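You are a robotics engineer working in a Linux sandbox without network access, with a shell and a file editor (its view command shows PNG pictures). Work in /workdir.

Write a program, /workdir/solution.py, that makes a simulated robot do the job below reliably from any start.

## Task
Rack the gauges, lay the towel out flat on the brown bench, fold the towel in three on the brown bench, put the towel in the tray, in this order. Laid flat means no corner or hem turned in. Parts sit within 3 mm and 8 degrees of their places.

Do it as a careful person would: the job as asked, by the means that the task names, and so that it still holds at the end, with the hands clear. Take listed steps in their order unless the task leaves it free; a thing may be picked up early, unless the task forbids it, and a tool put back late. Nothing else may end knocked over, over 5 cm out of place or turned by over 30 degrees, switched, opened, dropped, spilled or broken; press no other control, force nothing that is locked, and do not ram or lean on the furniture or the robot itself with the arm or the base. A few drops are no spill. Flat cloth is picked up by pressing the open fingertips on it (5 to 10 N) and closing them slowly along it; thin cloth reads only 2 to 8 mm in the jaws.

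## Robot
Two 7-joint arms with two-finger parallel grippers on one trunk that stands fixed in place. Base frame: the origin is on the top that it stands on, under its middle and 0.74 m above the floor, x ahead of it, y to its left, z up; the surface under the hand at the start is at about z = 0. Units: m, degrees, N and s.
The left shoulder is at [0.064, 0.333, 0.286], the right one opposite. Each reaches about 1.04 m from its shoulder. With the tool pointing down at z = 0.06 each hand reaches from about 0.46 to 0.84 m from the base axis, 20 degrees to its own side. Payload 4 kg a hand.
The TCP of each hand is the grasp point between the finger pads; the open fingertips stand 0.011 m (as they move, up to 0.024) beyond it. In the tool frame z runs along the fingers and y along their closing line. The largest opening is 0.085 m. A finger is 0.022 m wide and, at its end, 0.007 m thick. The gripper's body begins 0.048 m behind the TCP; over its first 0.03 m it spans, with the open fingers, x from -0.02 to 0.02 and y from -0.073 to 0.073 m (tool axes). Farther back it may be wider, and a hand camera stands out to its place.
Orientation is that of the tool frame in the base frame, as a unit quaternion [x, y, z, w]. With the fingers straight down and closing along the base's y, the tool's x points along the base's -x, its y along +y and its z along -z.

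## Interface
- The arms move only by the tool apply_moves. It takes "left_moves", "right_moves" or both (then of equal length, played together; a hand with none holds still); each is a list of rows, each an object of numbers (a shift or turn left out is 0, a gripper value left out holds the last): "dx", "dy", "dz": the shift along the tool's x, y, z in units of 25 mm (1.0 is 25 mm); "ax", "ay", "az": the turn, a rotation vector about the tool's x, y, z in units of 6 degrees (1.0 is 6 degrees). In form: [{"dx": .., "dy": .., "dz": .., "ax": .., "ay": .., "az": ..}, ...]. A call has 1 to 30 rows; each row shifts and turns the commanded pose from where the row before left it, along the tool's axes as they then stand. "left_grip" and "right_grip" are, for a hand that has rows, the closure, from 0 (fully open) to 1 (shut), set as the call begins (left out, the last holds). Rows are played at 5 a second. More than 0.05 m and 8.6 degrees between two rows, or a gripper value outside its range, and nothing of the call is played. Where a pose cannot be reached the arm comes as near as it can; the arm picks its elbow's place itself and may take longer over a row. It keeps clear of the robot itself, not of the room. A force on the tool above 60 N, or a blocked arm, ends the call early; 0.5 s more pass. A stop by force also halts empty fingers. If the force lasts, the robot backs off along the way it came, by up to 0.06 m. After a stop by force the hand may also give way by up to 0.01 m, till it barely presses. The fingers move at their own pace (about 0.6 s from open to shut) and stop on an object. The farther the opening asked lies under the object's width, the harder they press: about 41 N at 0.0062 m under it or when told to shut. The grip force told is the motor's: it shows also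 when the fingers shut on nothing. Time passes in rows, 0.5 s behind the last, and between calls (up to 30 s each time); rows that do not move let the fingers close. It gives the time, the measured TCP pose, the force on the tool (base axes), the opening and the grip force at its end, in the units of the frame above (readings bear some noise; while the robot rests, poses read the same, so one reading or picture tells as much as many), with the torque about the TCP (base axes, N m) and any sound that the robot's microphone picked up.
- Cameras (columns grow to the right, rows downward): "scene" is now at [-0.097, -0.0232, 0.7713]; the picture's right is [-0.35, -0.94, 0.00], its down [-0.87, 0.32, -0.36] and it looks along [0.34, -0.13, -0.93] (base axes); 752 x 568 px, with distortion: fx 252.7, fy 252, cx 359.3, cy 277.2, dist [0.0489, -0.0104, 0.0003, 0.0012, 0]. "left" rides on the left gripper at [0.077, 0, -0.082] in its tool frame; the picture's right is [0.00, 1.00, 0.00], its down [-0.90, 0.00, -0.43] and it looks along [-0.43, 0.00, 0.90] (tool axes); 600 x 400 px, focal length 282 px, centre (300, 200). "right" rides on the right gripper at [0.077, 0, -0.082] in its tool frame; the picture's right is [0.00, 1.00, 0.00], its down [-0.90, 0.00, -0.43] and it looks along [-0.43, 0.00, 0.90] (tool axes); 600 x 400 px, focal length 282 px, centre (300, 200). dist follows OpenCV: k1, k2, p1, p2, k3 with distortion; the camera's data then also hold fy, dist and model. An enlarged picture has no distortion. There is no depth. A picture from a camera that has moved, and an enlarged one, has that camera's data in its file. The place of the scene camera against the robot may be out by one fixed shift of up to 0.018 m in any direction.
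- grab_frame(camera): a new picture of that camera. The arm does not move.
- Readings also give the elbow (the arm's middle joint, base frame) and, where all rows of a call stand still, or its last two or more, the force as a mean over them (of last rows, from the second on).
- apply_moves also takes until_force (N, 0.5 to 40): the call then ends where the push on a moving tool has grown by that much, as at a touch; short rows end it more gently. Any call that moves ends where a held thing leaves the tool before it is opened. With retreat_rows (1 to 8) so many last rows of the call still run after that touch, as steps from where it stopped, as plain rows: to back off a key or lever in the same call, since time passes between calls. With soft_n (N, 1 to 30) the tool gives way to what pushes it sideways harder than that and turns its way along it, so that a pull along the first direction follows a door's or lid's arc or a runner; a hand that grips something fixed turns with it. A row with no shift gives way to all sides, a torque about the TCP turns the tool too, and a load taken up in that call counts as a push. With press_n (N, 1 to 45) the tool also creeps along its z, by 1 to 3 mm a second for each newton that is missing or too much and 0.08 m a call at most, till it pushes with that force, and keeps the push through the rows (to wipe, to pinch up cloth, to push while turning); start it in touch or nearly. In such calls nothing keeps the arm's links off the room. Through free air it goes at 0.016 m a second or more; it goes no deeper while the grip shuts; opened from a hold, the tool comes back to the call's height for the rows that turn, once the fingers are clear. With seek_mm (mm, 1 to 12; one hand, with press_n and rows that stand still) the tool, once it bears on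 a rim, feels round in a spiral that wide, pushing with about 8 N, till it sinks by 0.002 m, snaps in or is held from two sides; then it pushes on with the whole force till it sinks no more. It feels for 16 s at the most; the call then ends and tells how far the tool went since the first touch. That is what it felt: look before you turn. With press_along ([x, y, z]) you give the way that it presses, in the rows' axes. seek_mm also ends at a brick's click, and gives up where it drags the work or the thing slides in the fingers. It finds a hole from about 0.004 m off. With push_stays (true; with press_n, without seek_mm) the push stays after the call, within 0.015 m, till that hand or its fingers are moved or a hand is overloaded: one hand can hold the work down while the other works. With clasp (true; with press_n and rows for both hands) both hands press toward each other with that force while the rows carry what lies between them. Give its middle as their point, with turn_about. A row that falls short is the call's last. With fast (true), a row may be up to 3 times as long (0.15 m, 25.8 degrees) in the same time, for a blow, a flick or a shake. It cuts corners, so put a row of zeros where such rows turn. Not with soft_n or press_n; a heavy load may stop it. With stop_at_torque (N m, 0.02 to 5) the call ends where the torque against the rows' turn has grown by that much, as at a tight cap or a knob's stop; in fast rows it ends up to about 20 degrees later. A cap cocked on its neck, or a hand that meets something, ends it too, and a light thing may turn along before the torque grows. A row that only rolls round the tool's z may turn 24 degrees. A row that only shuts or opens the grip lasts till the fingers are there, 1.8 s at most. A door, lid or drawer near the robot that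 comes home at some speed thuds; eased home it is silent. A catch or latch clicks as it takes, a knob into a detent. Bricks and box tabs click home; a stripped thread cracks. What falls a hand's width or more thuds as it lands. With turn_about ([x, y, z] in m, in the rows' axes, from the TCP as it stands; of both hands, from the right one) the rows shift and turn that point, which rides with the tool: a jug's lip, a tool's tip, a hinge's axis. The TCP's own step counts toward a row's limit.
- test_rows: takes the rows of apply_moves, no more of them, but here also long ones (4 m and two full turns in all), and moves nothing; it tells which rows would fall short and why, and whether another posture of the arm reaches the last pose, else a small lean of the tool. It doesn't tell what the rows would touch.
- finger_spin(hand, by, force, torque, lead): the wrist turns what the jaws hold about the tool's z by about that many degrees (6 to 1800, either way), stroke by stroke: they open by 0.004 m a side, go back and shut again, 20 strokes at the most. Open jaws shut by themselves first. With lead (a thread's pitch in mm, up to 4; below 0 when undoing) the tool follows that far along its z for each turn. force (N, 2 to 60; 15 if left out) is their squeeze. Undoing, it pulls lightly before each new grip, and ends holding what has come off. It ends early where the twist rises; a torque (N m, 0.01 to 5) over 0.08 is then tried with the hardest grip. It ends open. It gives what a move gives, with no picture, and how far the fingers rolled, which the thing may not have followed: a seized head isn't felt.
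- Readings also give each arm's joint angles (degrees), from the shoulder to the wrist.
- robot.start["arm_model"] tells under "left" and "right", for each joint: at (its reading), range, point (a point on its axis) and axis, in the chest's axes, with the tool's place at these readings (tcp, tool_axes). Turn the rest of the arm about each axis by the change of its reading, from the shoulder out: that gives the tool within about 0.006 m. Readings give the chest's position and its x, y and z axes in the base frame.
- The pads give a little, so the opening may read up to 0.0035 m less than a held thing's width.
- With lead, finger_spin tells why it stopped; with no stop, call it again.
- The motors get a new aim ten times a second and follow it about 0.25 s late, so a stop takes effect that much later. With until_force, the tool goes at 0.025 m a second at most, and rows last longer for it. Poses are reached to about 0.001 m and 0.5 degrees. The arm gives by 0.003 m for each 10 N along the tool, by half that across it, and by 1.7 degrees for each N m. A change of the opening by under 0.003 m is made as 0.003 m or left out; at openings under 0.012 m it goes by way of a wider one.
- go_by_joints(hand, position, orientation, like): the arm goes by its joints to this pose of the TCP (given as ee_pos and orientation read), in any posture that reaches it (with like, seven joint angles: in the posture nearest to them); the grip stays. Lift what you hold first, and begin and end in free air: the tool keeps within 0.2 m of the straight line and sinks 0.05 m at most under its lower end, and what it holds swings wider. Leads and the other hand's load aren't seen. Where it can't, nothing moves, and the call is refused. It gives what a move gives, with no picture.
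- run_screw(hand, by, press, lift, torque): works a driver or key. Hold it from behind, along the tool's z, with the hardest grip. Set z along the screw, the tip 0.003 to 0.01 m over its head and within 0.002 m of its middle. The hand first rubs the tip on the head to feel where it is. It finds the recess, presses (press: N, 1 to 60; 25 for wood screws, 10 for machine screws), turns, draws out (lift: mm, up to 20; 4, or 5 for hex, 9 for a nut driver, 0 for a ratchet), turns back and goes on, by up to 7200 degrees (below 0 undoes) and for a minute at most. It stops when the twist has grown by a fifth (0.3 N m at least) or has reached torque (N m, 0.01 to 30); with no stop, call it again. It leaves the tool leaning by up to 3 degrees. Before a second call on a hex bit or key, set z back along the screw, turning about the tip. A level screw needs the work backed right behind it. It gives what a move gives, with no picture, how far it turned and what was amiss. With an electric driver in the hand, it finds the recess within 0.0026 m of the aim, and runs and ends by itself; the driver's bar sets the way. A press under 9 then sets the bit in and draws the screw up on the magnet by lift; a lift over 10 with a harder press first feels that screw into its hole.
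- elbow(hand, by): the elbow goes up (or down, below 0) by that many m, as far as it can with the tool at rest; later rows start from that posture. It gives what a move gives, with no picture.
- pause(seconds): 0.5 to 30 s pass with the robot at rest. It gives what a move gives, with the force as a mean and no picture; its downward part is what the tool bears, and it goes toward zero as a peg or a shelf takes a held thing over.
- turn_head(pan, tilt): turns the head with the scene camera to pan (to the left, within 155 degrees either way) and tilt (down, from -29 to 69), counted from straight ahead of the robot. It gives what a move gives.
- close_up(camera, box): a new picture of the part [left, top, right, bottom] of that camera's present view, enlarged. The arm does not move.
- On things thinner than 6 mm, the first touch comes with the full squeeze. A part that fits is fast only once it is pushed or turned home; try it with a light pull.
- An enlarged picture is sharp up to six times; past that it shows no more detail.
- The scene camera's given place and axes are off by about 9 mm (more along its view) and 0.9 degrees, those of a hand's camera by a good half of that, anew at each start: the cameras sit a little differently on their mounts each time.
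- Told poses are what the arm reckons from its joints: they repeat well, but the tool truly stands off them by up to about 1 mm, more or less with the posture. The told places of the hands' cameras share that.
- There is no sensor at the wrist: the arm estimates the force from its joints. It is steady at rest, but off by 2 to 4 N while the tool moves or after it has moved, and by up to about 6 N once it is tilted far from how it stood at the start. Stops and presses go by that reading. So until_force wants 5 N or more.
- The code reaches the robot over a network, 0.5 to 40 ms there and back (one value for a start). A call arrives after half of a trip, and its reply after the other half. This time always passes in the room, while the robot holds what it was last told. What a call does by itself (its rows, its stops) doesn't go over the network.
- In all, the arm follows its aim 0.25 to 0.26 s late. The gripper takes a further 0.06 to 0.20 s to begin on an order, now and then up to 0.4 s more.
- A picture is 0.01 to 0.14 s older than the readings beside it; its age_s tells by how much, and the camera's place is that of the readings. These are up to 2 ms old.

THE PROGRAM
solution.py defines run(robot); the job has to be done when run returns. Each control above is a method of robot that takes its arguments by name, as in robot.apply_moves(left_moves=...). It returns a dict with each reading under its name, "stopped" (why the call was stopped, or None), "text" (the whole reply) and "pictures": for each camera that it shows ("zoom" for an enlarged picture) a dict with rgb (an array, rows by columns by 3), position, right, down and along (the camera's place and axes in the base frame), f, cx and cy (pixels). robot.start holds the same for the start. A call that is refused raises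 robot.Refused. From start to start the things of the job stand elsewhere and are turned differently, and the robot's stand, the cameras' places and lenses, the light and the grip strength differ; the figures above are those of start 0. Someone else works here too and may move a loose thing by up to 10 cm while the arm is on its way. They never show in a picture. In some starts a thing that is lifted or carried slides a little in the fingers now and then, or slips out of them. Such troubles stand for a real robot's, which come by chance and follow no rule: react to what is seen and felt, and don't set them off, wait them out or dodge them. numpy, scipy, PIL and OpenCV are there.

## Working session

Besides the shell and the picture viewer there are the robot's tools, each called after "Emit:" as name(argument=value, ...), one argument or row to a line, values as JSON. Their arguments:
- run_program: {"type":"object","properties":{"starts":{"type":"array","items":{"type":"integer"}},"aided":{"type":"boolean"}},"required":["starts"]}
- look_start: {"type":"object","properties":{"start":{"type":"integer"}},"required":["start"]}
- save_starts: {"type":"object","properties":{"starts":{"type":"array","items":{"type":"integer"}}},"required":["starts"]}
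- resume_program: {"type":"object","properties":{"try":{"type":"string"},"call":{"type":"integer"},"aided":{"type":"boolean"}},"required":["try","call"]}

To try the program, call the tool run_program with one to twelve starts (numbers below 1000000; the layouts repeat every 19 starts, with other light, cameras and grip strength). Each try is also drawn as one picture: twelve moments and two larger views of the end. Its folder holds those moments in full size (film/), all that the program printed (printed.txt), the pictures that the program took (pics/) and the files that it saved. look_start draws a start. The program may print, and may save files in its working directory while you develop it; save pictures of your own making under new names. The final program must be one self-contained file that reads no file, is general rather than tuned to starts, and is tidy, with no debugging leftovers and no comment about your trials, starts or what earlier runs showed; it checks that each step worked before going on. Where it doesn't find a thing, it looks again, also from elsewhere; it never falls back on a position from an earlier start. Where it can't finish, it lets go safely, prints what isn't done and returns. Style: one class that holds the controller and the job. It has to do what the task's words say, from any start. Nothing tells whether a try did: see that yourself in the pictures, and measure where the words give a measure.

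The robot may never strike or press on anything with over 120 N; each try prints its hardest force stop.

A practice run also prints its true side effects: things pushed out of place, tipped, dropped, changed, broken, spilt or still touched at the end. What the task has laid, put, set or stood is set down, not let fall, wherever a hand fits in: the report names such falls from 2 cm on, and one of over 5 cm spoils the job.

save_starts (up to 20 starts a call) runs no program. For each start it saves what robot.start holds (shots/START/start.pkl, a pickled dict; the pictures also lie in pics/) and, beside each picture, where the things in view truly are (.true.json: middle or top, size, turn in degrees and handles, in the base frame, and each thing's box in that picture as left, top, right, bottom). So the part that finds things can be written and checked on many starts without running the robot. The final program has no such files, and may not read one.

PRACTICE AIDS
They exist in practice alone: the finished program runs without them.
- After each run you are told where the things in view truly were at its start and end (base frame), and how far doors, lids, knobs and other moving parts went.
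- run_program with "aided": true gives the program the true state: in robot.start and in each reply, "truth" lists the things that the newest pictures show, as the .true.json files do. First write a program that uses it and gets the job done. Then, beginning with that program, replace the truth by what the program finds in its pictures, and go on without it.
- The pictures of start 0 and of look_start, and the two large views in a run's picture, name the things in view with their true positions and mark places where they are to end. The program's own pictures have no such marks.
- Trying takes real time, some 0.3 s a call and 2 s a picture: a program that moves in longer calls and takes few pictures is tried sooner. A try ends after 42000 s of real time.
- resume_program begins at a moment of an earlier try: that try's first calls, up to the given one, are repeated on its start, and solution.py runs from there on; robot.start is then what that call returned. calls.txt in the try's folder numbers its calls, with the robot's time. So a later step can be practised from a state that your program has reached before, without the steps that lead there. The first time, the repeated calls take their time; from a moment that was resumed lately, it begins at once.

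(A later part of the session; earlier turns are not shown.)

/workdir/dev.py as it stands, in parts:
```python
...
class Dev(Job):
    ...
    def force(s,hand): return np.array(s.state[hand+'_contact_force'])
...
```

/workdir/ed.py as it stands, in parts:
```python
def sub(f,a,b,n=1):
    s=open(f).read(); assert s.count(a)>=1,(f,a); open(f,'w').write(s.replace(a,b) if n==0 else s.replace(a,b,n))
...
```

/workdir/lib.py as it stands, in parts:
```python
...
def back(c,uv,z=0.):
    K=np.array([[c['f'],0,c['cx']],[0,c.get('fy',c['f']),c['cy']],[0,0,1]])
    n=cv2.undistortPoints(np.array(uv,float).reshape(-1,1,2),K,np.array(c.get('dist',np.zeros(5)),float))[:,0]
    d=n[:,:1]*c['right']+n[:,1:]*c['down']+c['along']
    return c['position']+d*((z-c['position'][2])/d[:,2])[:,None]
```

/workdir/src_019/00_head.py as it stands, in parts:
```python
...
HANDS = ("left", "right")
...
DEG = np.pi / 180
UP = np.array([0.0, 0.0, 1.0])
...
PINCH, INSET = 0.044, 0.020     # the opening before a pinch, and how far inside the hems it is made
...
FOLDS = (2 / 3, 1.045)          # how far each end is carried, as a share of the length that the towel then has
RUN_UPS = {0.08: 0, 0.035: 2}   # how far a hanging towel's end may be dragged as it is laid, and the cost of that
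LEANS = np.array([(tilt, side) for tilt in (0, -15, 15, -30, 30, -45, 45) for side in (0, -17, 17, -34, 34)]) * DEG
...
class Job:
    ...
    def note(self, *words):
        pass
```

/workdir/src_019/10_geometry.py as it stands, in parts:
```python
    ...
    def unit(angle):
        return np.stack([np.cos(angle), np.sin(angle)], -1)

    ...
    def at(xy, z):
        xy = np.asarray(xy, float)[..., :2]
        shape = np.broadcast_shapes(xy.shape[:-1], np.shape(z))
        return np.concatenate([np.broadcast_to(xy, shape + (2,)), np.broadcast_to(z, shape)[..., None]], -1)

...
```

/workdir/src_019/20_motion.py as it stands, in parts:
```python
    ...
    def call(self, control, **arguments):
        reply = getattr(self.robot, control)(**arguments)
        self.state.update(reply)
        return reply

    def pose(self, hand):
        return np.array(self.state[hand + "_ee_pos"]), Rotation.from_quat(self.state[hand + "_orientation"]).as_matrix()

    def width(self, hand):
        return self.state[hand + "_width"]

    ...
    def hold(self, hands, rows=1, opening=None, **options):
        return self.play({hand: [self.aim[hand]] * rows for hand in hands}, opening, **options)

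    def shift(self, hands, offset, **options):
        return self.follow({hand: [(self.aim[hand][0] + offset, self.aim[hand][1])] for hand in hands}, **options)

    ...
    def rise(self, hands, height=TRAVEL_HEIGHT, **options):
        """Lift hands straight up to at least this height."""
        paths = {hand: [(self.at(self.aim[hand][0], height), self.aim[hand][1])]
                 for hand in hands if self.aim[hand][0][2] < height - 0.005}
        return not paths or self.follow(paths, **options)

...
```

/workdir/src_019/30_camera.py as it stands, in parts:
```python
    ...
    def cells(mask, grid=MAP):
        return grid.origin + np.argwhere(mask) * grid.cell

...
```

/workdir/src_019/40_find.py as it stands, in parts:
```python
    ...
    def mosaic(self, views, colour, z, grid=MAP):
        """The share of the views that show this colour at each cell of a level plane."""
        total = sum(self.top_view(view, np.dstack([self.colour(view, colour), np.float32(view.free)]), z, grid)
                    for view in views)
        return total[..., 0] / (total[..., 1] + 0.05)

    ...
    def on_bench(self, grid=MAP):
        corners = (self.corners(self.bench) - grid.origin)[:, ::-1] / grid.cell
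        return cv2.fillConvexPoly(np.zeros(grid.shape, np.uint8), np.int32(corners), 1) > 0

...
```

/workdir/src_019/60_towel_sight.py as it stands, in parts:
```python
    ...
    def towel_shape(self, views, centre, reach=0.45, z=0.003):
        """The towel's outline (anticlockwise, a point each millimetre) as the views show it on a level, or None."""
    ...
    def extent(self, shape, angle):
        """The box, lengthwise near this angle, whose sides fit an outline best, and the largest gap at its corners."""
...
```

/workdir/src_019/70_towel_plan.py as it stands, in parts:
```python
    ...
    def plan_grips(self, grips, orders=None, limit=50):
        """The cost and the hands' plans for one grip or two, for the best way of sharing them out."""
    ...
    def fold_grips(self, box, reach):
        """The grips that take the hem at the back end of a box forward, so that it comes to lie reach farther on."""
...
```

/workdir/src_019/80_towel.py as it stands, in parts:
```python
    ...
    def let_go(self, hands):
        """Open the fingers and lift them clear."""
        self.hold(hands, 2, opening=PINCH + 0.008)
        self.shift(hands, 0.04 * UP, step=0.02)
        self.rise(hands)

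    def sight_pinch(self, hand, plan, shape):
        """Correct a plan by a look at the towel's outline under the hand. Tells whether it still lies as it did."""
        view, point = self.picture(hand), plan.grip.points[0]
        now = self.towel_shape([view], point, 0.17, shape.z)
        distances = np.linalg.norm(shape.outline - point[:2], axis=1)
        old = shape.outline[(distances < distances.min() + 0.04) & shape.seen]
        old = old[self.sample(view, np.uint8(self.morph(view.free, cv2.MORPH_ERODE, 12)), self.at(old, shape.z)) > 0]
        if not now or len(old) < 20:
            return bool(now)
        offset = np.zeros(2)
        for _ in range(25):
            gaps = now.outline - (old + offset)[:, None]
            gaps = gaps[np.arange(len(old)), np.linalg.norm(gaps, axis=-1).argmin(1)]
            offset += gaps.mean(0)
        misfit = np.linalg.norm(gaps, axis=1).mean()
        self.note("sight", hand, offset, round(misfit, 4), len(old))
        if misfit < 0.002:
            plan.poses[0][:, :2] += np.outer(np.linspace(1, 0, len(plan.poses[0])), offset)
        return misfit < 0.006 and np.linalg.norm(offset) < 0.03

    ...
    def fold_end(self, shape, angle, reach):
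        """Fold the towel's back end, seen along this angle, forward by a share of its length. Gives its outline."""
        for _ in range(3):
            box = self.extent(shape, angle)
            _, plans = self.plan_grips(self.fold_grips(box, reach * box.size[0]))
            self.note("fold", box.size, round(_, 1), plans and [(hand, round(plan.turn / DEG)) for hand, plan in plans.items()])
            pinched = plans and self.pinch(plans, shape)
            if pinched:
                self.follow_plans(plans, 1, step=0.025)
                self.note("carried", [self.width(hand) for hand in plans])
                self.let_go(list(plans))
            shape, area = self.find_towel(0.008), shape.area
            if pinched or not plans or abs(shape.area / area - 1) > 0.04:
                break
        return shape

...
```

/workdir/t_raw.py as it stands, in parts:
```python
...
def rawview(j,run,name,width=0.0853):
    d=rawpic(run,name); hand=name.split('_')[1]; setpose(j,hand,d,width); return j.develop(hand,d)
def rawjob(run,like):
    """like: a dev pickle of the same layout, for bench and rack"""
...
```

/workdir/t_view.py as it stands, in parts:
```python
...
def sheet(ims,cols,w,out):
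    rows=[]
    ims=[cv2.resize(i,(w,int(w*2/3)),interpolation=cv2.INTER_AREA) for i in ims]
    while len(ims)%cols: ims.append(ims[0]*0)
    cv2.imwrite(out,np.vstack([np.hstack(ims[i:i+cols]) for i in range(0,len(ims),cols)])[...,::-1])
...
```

```bash
cd /workdir && cp solution.py keep_019.py && cat > exp.py <<'E'
import sys,os; sys.path.insert(0,'/workdir')
from t_raw import *
def setup(robot,run,pics,z=0.003):
    here=os.getcwd(); os.chdir('/workdir')
    like={int(r.split('start')[1])%19:r for r in sorted(glob.glob('runs/01[24]_start*')) if r[-2:]!='95'}
    j,_=rawjob(run,sorted(glob.glob(like[int(run.split('/')[1])%19]+'/v*.pkl'))[-1])
    vs=[rawview(j,run,n) for n in pics]; y=(j.mosaic(vs,'yellow',0.003)>0.5)&j.on_bench()
    shape=j.towel_shape(vs,j.cells(y).mean(0),z=z); j.heap=shape.cells
    os.chdir(here)
    if robot:
        j.robot=robot; j.state.update(robot.start); j.aim={h:j.pose(h) for h in HANDS}
    return j,shape
def shots(j,tag,scene=True):
    ims=[]
    for h in HANDS:
        ims.append(j.call('grab_frame',camera=h)['pictures'][h]['rgb'])
    cv2.imwrite(f's_{tag}.png',np.hstack(ims)[...,::-1])
    print(tag,[(j.width(h),j.pose(h)[0],j.force(h)) for h in HANDS])
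E
cat > solution.py <<'E'
import sys; sys.path.insert(0,'/workdir')
from exp import *
def run(robot):
    j,shape=setup(robot,'019/246',['365_left','367_left'])
    shots(j,'0')
    j.hold(HANDS,2,opening=PINCH+0.008); shots(j,'1')
    j.shift(HANDS,0.04*UP,step=0.02); shots(j,'2')
    j.rise(HANDS); shots(j,'3')
E
python3 -c "
from exp import *
j,s=setup(None,'019/246',['365_left','367_left']); b=j.extent(s,s.box.angle); print(b)
for t in (0,np.pi):
    b=j.extent(s,s.box.angle+t); c,p=j.plan_grips(j.fold_grips(b,2/3*b.size[0])); print(c,[(h,q.turn/DEG,q.poses[0],q.poses[1][:,:,2]) for h,q in p.items()])
"; sed -n 326,342p runs/019_start246/calls.txt
```

```text
namespace(centre=array([0.3419, 0.175 ]), angle=np.float64(1.6020046522986815), size=array([0.435 , 0.2784]), skew=np.float64(0.007703067735743712), gap=np.float64(0.008398568876894613))
0.0948820280296938 [('left', np.float64(0.0), array([[ 0.4672, -0.0187,  0.026 ],
       [ 0.4663,  0.0122,  0.1084],
       [ 0.4634,  0.1048,  0.1187],
       [ 0.4608,  0.1872,  0.0466]]), array([[ 0.,  0., -1.],
       [ 0.,  0., -1.],
       [ 0.,  0., -1.],
       [ 0.,  0., -1.]])), ('right', np.float64(0.0), array([[ 0.229 , -0.0262,  0.026 ],
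       [ 0.228 ,  0.0047,  0.1084],
       [ 0.2251,  0.0974,  0.1187],
       [ 0.2225,  0.1798,  0.0466]]), array([[ 0.,  0., -1.],
       [ 0.,  0., -1.],
       [ 0.,  0., -1.],
       [ 0.,  0., -1.]]))]
28.24147952239476 [('right', np.float64(-35.0), array([[0.2215, 0.3757, 0.028 ],
       [0.219 , 0.3381, 0.1153],
       [0.2189, 0.2424, 0.1235],
       [0.2231, 0.1628, 0.0466]]), array([[-0.2165,  0.1418, -0.9659],
       [-0.0701,  0.3766, -0.9237],
       [ 0.0618,  0.2858, -0.9563],
       [ 0.    ,  0.    , -1.    ]])), ('left', np.float64(0.0), array([[0.4549, 0.3761, 0.026 ],
       [0.4559, 0.3452, 0.1084],
       [0.4588, 0.2526, 0.1187],
       [0.4613, 0.1702, 0.0466]]), array([[ 0.,  0., -1.],
       [ 0.,  0., -1.],
       [ 0.,  0., -1.],
       [ 0.,  0., -1.]]))]
326 651.4 s go_by_joints
327 654.9 s go_by_joints
328 655.9 s apply_moves
329 655.9 s grab_frame
330 656.0 s grab_frame
331 657.4 s apply_moves
332 659.6 s apply_moves
333 661.8 s apply_moves
334 664.7 s apply_moves
335 665.6 s apply_moves
336 668.6 s apply_moves
337 670.1 s apply_moves
338 671.2 s apply_moves
339 672.1 s apply_moves
340 675.9 s go_by_joints
341 679.1 s go_by_joints
342 687.7 s go_by_joints
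```

Emit:
resume_program(
  try="019_start246",
  call=336,
)

```text
start 246: the program ran to its end; ended at 674 s after 11 calls; force stops 0; side effects: none; picture: runs/020_start246/film.png
truly, at the start (base frame, m): red plug gauge middle [0.423, -0.31, 0.03], turned 166.0 degrees; green plug gauge middle [0.401, -0.131, 0.03], turned -20.0 degrees; blue plug gauge middle [0.35, -0.234, 0.03], turned -47.0 degrees; white plug gauge middle [0.422, -0.074, 0.03], turned 120.0 degrees; orange plug gauge middle [0.408, -0.214, 0.03], turned 26.0 degrees; black plug gauge middle [0.333, -0.076, 0.03], turned 82.0 degrees; towel middle [0.269, 0.126, 0.021], its own corners [[0.257, 0.029, 0.003], [0.202, 0.128, 0.004], [0.205, 0.133, 0.056], [0.436, 0.204, 0.003]], 29% lying open; brown bench top [0.145, 0.13, 0.0], turned 90.0 degrees
truly, at the end (base frame, m): red plug gauge middle [0.235, -0.354, 0.036], turned 55.0 degrees; green plug gauge middle [0.235, -0.311, 0.036], turned -20.0 degrees; blue plug gauge middle [0.236, -0.266, 0.036], turned -24.0 degrees; white plug gauge middle [0.235, -0.222, 0.036], turned 112.0 degrees; orange plug gauge middle [0.235, -0.174, 0.036], turned -3.0 degrees; black plug gauge middle [0.234, -0.123, 0.036], turned 117.0 degrees; towel middle [0.336, 0.213, 0.007], its own corners [[0.477, 0.175, 0.015], [0.206, 0.16, 0.017], [0.192, 0.368, 0.01], [0.47, 0.38, 0.004]], 65% lying open; brown bench top [0.145, 0.13, 0.0], turned 90.0 degrees; blue tray middle [0.22, 0.566, 0.018], turned 92.0 degrees
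0 [(0.0039, array([0.4596, 0.1885, 0.0437]), array([-1.1, -1. ,  1.1])), (0.0048, array([0.222 , 0.1788, 0.0432]), array([0.8, 1.3, 1.5]))]
1 [(0.0516, array([0.4605, 0.1885, 0.0438]), array([-0.5, -0.2,  0.4])), (0.0525, array([0.2215, 0.178 , 0.0428]), array([0. , 1.5, 2.2]))]
2 [(0.0516, array([0.4609, 0.1882, 0.0841]), array([ 0.2,  0. , -0.1])), (0.0525, array([0.2221, 0.178 , 0.0831]), array([-0.4,  0.6, -1. ]))]
3 [(0.0516, array([0.4604, 0.1884, 0.1406]), array([-0.9,  0.4,  0.5])), (0.0525, array([0.2217, 0.1782, 0.1399]), array([ 0.2,  0.4, -0.1]))]
```

```bash
cd /workdir; ls runs/020_start246; python3 - <<'E'
import cv2,numpy as np
ims=[cv2.imread(f'runs/020_start246/s_{i}.png') for i in range(4)]
cv2.imwrite('v/sheet.png',np.vstack(ims))
E
```

```text
calls.txt
film
film.png
pics
printed.txt
s_0.png
s_1.png
s_2.png
s_3.png
solution.py
```

View /workdir/v/sheet.png

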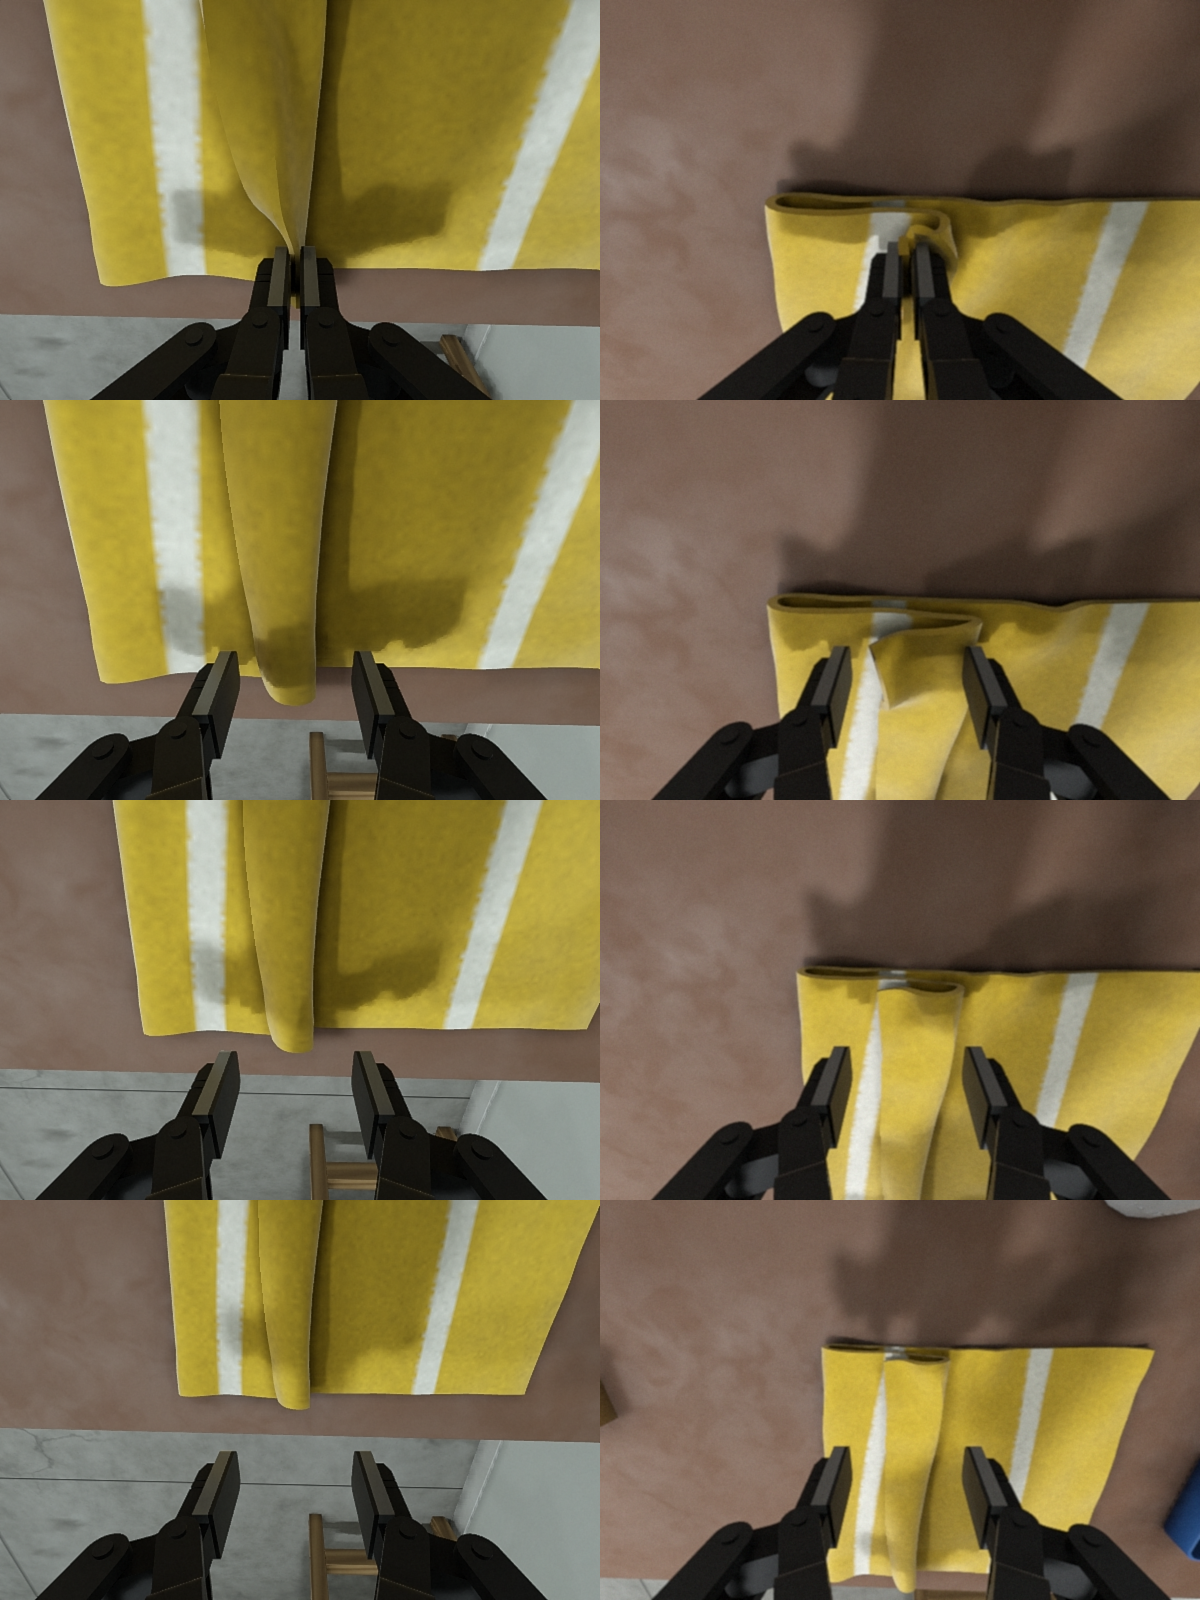

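```bash
cd /workdir && cat > solution.py <<'E'
import sys; sys.path.insert(0,'/workdir')
from exp import *
def run(robot):
    j,shape=setup(robot,'019/246',['365_left','367_left'])
    b=j.extent(shape,np.pi/2); way=j.at(j.unit(b.angle),0.0)
    j.hold(HANDS,2,opening=0.02); shots(j,'0')
    j.shift(HANDS,0.025*way,step=0.0125); shots(j,'1')
    j.shift(HANDS,0.025*way,step=0.0125); shots(j,'2')
    j.rise(HANDS); shots(j,'3')
E
cat > t_s.py <<'E'
import cv2,numpy as np,glob,sys
runs=sorted(glob.glob('runs/0*'))[-int(sys.argv[1]) if len(sys.argv)>1 else -1:]
cols=[np.vstack([cv2.imread(f) for f in sorted(glob.glob(r+'/s_*.png'))]) for r in runs]
H=max(len(c) for c in cols); im=np.hstack([np.pad(c,((0,H-len(c)),(0,0),(0,0))) for c in cols])
k=min(1,1500/im.shape[1],1100/im.shape[0]); cv2.imwrite('v/sheet.png',cv2.resize(im,None,fx=k,fy=k,interpolation=cv2.INTER_AREA)); print(runs)
E
```

```text
(no output)
```

Emit:
resume_program(
  try="019_start246",
  call=336,
)

```text
start 246: the program ran to its end; ended at 675 s after 12 calls; force stops 0; side effects: none; picture: runs/021_start246/film.png
truly, at the start (base frame, m): red plug gauge middle [0.423, -0.31, 0.03], turned 166.0 degrees; green plug gauge middle [0.401, -0.131, 0.03], turned -20.0 degrees; blue plug gauge middle [0.35, -0.234, 0.03], turned -47.0 degrees; white plug gauge middle [0.422, -0.074, 0.03], turned 120.0 degrees; orange plug gauge middle [0.408, -0.214, 0.03], turned 26.0 degrees; black plug gauge middle [0.333, -0.076, 0.03], turned 82.0 degrees; towel middle [0.269, 0.126, 0.021], its own corners [[0.257, 0.029, 0.003], [0.202, 0.128, 0.004], [0.205, 0.133, 0.056], [0.436, 0.204, 0.003]], 29% lying open; brown bench top [0.145, 0.13, 0.0], turned 90.0 degrees
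truly, at the end (base frame, m): red plug gauge middle [0.235, -0.354, 0.036], turned 55.0 degrees; green plug gauge middle [0.235, -0.311, 0.036], turned -20.0 degrees; blue plug gauge middle [0.236, -0.266, 0.036], turned -24.0 degrees; white plug gauge middle [0.235, -0.222, 0.036], turned 112.0 degrees; orange plug gauge middle [0.235, -0.174, 0.036], turned -3.0 degrees; black plug gauge middle [0.234, -0.123, 0.036], turned 117.0 degrees; towel middle [0.336, 0.219, 0.006], its own corners [[0.479, 0.233, 0.014], [0.213, 0.266, 0.013], [0.192, 0.368, 0.01], [0.47, 0.38, 0.004]], 65% lying open; brown bench top [0.145, 0.13, 0.0], turned 90.0 degrees; blue tray middle [0.22, 0.566, 0.018], turned 92.0 degrees
0 [(0.0201, array([0.4608, 0.1885, 0.0437]), array([-0.5, -0.6,  0.1])), (0.0195, array([0.2219, 0.178 , 0.0428]), array([0.1, 1.5, 2.2]))]
1 [(0.0201, array([0.4597, 0.2137, 0.0435]), array([0.2, 0.2, 0.7])), (0.0195, array([0.2209, 0.2031, 0.0427]), array([-0.9,  0.8,  0.6]))]
2 [(0.0201, array([0.4593, 0.238 , 0.0443]), array([-0.3, -0.4,  1.2])), (0.0195, array([0.22  , 0.228 , 0.0421]), array([0. , 0.8, 0.8]))]
3 [(0.0201, array([0.4586, 0.2381, 0.1407]), array([-0.4, -0.6,  0. ])), (0.0195, array([0.2207, 0.2279, 0.1402]), array([1. , 0.9, 1.7]))]
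```

```bash
cd /workdir; python3 t_s.py
```

```text
['runs/021_start246']
```

View /workdir/v/sheet.png

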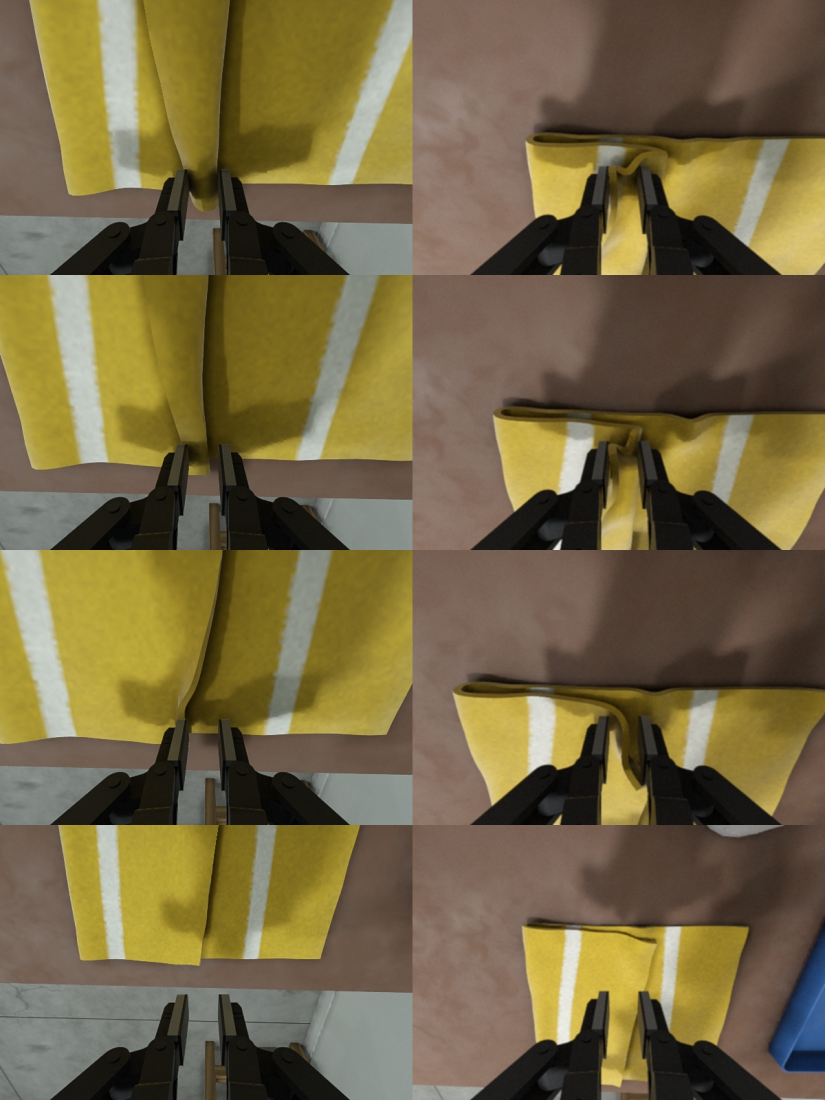

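```bash
cd /workdir && cat > solution.py <<'E'
import sys; sys.path.insert(0,'/workdir')
from exp import *
def run(robot):
    j,shape=setup(robot,'019/240',['419_left'],0.008)
    b=j.extent(shape,-np.pi/2); way=j.at(j.unit(b.angle),0.0); print(b)
    shots(j,'0')
    j.hold(HANDS,2,opening=0.02); shots(j,'1')
    j.shift(HANDS,0.035*way+0.005*UP,step=0.0125); shots(j,'2')
    j.shift(HANDS,0.035*way+0.005*UP,step=0.0125); shots(j,'3')
    j.rise(HANDS); shots(j,'4')
E
```

```text
(no output)
```

Emit:
resume_program(
  try="019_start240",
  call=384,
)

```text
start 240: the program crashed; ended at 882 s after 0 calls; force stops 0; side effects: wiping towel is still touched; picture: runs/022_start240/film.png
truly, at the start (base frame, m): red plug gauge middle [0.351, -0.2, 0.03], turned 118.0 degrees; green plug gauge middle [0.361, 0.019, 0.03], turned 85.0 degrees; blue plug gauge middle [0.423, -0.241, 0.03], turned -61.0 degrees; white plug gauge middle [0.346, -0.063, 0.03], turned -7.0 degrees; orange plug gauge middle [0.381, -0.451, 0.03], turned 80.0 degrees; black plug gauge middle [0.37, -0.378, 0.03], turned 136.0 degrees; towel middle [0.275, 0.097, 0.023], its own corners [[0.32, 0.01, 0.003], [0.248, 0.082, 0.003], [0.237, 0.066, 0.073], [0.382, 0.249, 0.005]], 28% lying open; brown bench top [0.145, 0.13, 0.0], turned 90.0 degrees
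truly, at the end (base frame, m): red plug gauge middle [0.236, -0.353, 0.036], turned 35.0 degrees; green plug gauge middle [0.235, -0.31, 0.036], turned 85.0 degrees; blue plug gauge middle [0.234, -0.266, 0.036], turned -99.0 degrees; white plug gauge middle [0.235, -0.222, 0.036], turned -45.0 degrees; orange plug gauge middle [0.235, -0.174, 0.036], turned 108.0 degrees; black plug gauge middle [0.235, -0.124, 0.036], turned 128.0 degrees; towel middle [0.354, 0.139, 0.011], its own corners [[0.491, 0.189, 0.023], [0.214, 0.198, 0.011], [0.217, 0.111, 0.03], [0.486, 0.105, 0.02]], 33% lying open; brown bench top [0.145, 0.13, 0.0], turned 90.0 degrees; blue tray middle [0.193, 0.546, 0.018], turned 92.0 degrees
Traceback (most recent call last):
  File "solution.py", line 4, in run
    j,shape=setup(robot,'019/240',['419_left'],0.008)
            ~~~~~^^^^^^^^^^^^^^^^^^^^^^^^^^^^^^^^^^^^
  File "/workdir/exp.py", line 6, in setup
    j,_=rawjob(run,sorted(glob.glob(like[int(run.split('/')[1])%19]+'/v*.pkl'))[-1])
                                    ~~~~^^^^^^^^^^^^^^^^^^^^^^^^^^^
KeyError: 12
```

```bash
cd /workdir; python3 t_s.py
```

```text
Traceback (most recent call last):
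  File "/workdir/t_s.py", line 3, in <module>
    cols=[np.vstack([cv2.imread(f) for f in sorted(glob.glob(r+'/s_*.png'))]) for r in runs]
          ~~~~~~~~~^^^^^^^^^^^^^^^^^^^^^^^^^^^^^^^^^^^^^^^^^^^^^^^^^^^^^^^^^^
    return _nx.concatenate(arrs, 0, dtype=dtype, casting=casting)
           ~~~~~~~~~~~~~~~^^^^^^^^^^^^^^^^^^^^^^^^^^^^^^^^^^^^^^^
ValueError: need at least one array to concatenate
```

View /workdir/v/sheet.png

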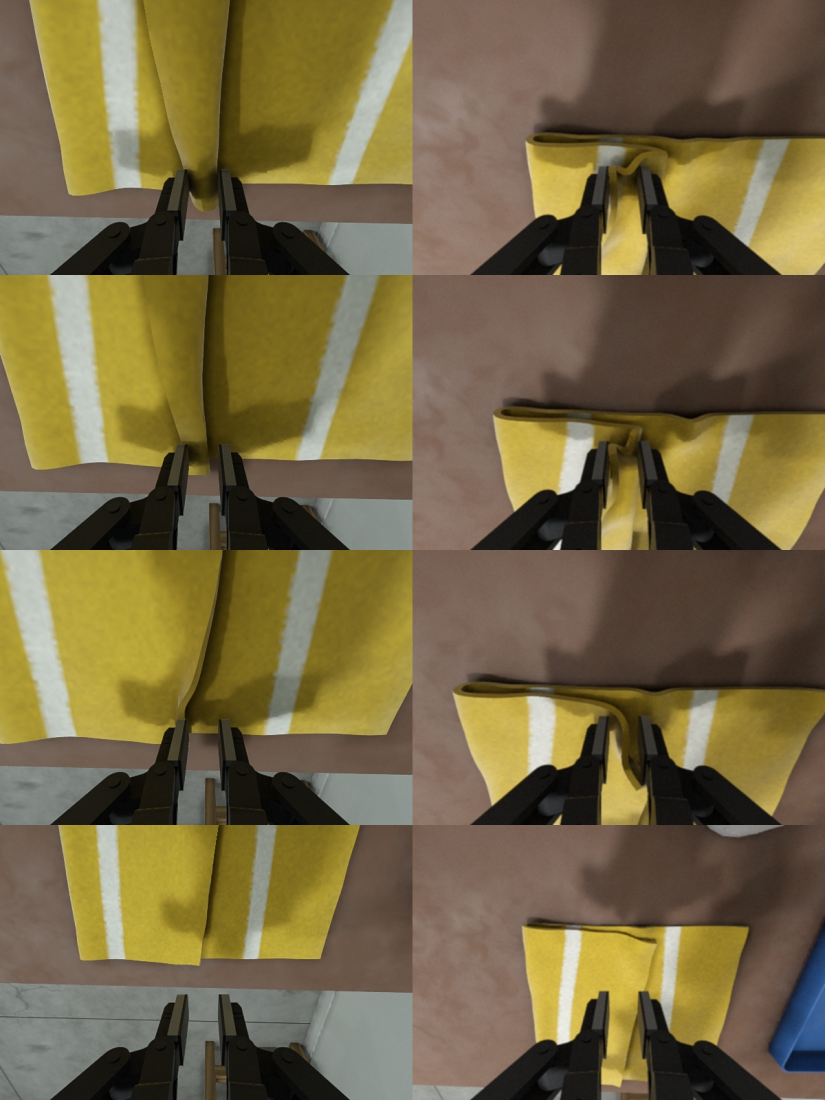

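```bash
cd /workdir && sed -i "s#like\[int(run.split('/')\[1\])%19\]#like.get(int(run.split('/')[1])%19,like[6])#" exp.py && python3 -c "
from exp import *
j,s=setup(None,'019/240',['419_left'],0.008); print(j.extent(s,-np.pi/2), j.bench)" && cat solution.py
```

```text
namespace(centre=array([0.3551, 0.2053]), angle=np.float64(-1.6039915142087582), size=array([0.2963, 0.2799]), skew=np.float64(0.01381597452964597), gap=np.float64(0.002907476773697823)) namespace(centre=array([ 0.1525, -0.1714]), size=array([1.3936, 0.7405]), angle=1.5731743457757894)
import sys; sys.path.insert(0,'/workdir')
from exp import *
def run(robot):
    j,shape=setup(robot,'019/240',['419_left'],0.008)
    b=j.extent(shape,-np.pi/2); way=j.at(j.unit(b.angle),0.0); print(b)
    shots(j,'0')
    j.hold(HANDS,2,opening=0.02); shots(j,'1')
    j.shift(HANDS,0.035*way+0.005*UP,step=0.0125); shots(j,'2')
    j.shift(HANDS,0.035*way+0.005*UP,step=0.0125); shots(j,'3')
    j.rise(HANDS); shots(j,'4')
```

Emit:
resume_program(
  try="019_start240",
  call=384,
)

```text
start 240: the program ran to its end; ended at 889 s after 14 calls; force stops 0; side effects: none; picture: runs/023_start240/film.png
truly, at the start (base frame, m): red plug gauge middle [0.351, -0.2, 0.03], turned 118.0 degrees; green plug gauge middle [0.361, 0.019, 0.03], turned 85.0 degrees; blue plug gauge middle [0.423, -0.241, 0.03], turned -61.0 degrees; white plug gauge middle [0.346, -0.063, 0.03], turned -7.0 degrees; orange plug gauge middle [0.381, -0.451, 0.03], turned 80.0 degrees; black plug gauge middle [0.37, -0.378, 0.03], turned 136.0 degrees; towel middle [0.275, 0.097, 0.023], its own corners [[0.32, 0.01, 0.003], [0.248, 0.082, 0.003], [0.237, 0.066, 0.073], [0.382, 0.249, 0.005]], 28% lying open; brown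 bench top [0.145, 0.13, 0.0], turned 90.0 degrees
truly, at the end (base frame, m): red plug gauge middle [0.236, -0.353, 0.036], turned 35.0 degrees; green plug gauge middle [0.235, -0.31, 0.036], turned 85.0 degrees; blue plug gauge middle [0.234, -0.266, 0.036], turned -99.0 degrees; white plug gauge middle [0.235, -0.222, 0.036], turned -45.0 degrees; orange plug gauge middle [0.235, -0.174, 0.036], turned 108.0 degrees; black plug gauge middle [0.235, -0.124, 0.036], turned 128.0 degrees; towel middle [0.354, 0.134, 0.011], its own corners [[0.492, 0.185, 0.021], [0.215, 0.2, 0.011], [0.22, 0.055, 0.014], [0.48, 0.049, 0.027]], 36% lying open; brown bench top [0.145, 0.13, 0.0], turned 90.0 degrees
namespace(centre=array([0.3551, 0.2053]), angle=np.float64(-1.6039915142087582), size=array([0.2963, 0.2799]), skew=np.float64(0.01381597452964597), gap=np.float64(0.002907476773697823))
0 [(0.0043, array([0.4711, 0.1039, 0.045 ]), array([-1.5,  0.2,  2.5])), (0.0041, array([0.2318, 0.1107, 0.0455]), array([-0.2,  0.8,  3.6]))]
1 [(0.0205, array([0.471 , 0.1043, 0.0445]), array([-0.7, -0.6,  1.9])), (0.02, array([0.2317, 0.1111, 0.0455]), array([-0.9,  0.8,  2.8]))]
2 [(0.0205, array([0.4695, 0.0692, 0.0497]), array([-0.5,  0.9,  1.4])), (0.02, array([0.2299, 0.0758, 0.0513]), array([1.1, 3.4, 0.4]))]
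3 [(0.0205, array([0.4676, 0.0342, 0.0538]), array([-1.3, -1.5,  0.6])), (0.02, array([0.2288, 0.0412, 0.0566]), array([-0.9,  1.4,  0.8]))]
4 [(0.0205, array([0.4683, 0.0346, 0.1384]), array([-1.1, -0.6,  0.4])), (0.02, array([0.2289, 0.0412, 0.1404]), array([0. , 1.3, 0.4]))]
```

```bash
cd /workdir; python3 t_s.py
```

```text
['runs/023_start240']
```

View /workdir/v/sheet.png

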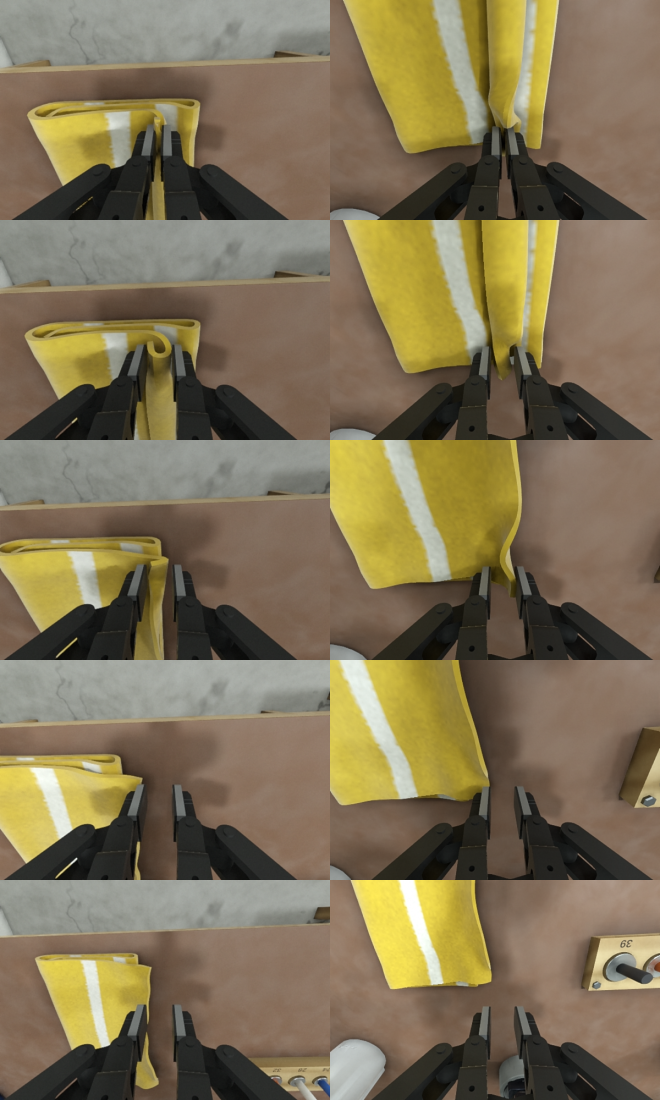

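```bash
cd /workdir && python3 - <<'E'
from ed import *
s=open('src/80_towel.py').read()
if 'def stroke_off' not in s:
    sub('src/80_towel.py','''    def sight_pinch(self, hand, plan, shape):
''','''    def stroke_off(self, hands, angle):
        """Let go of a hem by stroking the loosened fingers over it at this angle, so that it can't fall back."""
        self.hold(hands, 2, opening=max(map(self.width, hands)) + 0.016)
        self.shift(hands, self.at(STROKE * self.unit(angle), 0.008), step=0.0125)
        self.rise(hands)

    def sight_pinch(self, hand, plan, shape):
''')
    sub('src/80_towel.py','''                self.note("carried", [self.width(hand) for hand in plans])
                self.let_go(list(plans))
''','''                self.note("carried", [self.width(hand) for hand in plans])
                self.stroke_off(list(plans), box.angle)
''')
    sub('src/00_head.py','''RUN_UPS = ''','''STROKE = 0.07                   # how far the fingers stroke on over the hem as they let go of a fold
RUN_UPS = ''')
E
./build.sh; python3 make.py; diff final.py keep_019.py
cat > solution.py <<'E'
import sys; sys.path.insert(0,'/workdir')
from exp import *
def run(robot):
    j,shape=setup(robot,'019/246',['365_left','367_left'])
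    j.stroke_off(list(HANDS),j.extent(shape,np.pi/2).angle); shots(j,'0')
E
```

```text
2068 lines; over 120/125/130: [0, 0, 0]
51d50
< STROKE = 0.07                   # how far the fingers stroke on over the hem as they let go of a fold
1720,1725d1718
<     def stroke_off(self, hands, angle):
<         """Let go of a hem by stroking the loosened fingers over it at this angle, so that it can't fall back."""
<         self.hold(hands, 2, opening=max(map(self.width, hands)) + 0.016)
<         self.shift(hands, self.at(STROKE * self.unit(angle), 0.008), step=0.0125)
<         self.rise(hands)
< 
1937c1930
<                 self.stroke_off(list(plans), box.angle)
---
>                 self.let_go(list(plans))
```

Emit:
resume_program(
  try="019_start246",
  call=336,
)

```text
start 246: the program ran to its end; ended at 674 s after 5 calls; force stops 0; side effects: none; picture: runs/024_start246/film.png
truly, at the start (base frame, m): red plug gauge middle [0.423, -0.31, 0.03], turned 166.0 degrees; green plug gauge middle [0.401, -0.131, 0.03], turned -20.0 degrees; blue plug gauge middle [0.35, -0.234, 0.03], turned -47.0 degrees; white plug gauge middle [0.422, -0.074, 0.03], turned 120.0 degrees; orange plug gauge middle [0.408, -0.214, 0.03], turned 26.0 degrees; black plug gauge middle [0.333, -0.076, 0.03], turned 82.0 degrees; towel middle [0.269, 0.126, 0.021], its own corners [[0.257, 0.029, 0.003], [0.202, 0.128, 0.004], [0.205, 0.133, 0.056], [0.436, 0.204, 0.003]], 29% lying open; brown bench top [0.145, 0.13, 0.0], turned 90.0 degrees
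truly, at the end (base frame, m): red plug gauge middle [0.235, -0.354, 0.036], turned 55.0 degrees; green plug gauge middle [0.235, -0.311, 0.036], turned -20.0 degrees; blue plug gauge middle [0.236, -0.266, 0.036], turned -24.0 degrees; white plug gauge middle [0.235, -0.222, 0.036], turned 112.0 degrees; orange plug gauge middle [0.235, -0.174, 0.036], turned -3.0 degrees; black plug gauge middle [0.234, -0.123, 0.036], turned 117.0 degrees; towel middle [0.336, 0.219, 0.006], its own corners [[0.479, 0.231, 0.016], [0.214, 0.267, 0.014], [0.192, 0.368, 0.01], [0.47, 0.38, 0.004]], 65% lying open; brown bench top [0.145, 0.13, 0.0], turned 90.0 degrees; blue tray middle [0.22, 0.566, 0.018], turned 92.0 degrees
0 [(0.0213, array([0.4585, 0.258 , 0.1405]), array([0.3, 0.1, 1.1])), (0.0204, array([0.2199, 0.2486, 0.1392]), array([ 3.1,  2. , -0.2]))]
```

```bash
cd /workdir; cp final.py solution.py; python3 t_s.py; timeout 500 python3 t_mock.py 012/94 | tail -2
```

```text
['runs/024_start246']
('slid', 0.005, array([-0.5, -0.2, -1.4]))
Done.
```

View /workdir/v/sheet.png

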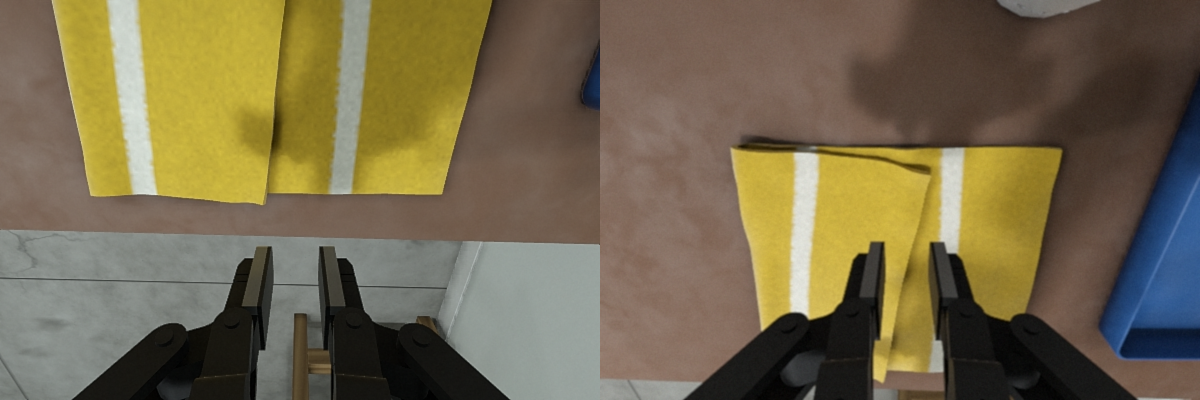

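```bash
cd /workdir && cmp final.py solution.py && rm -rf src_025 && cp -r src src_025 && cp solution.py keep_025.py
```

```text
(no output)
```

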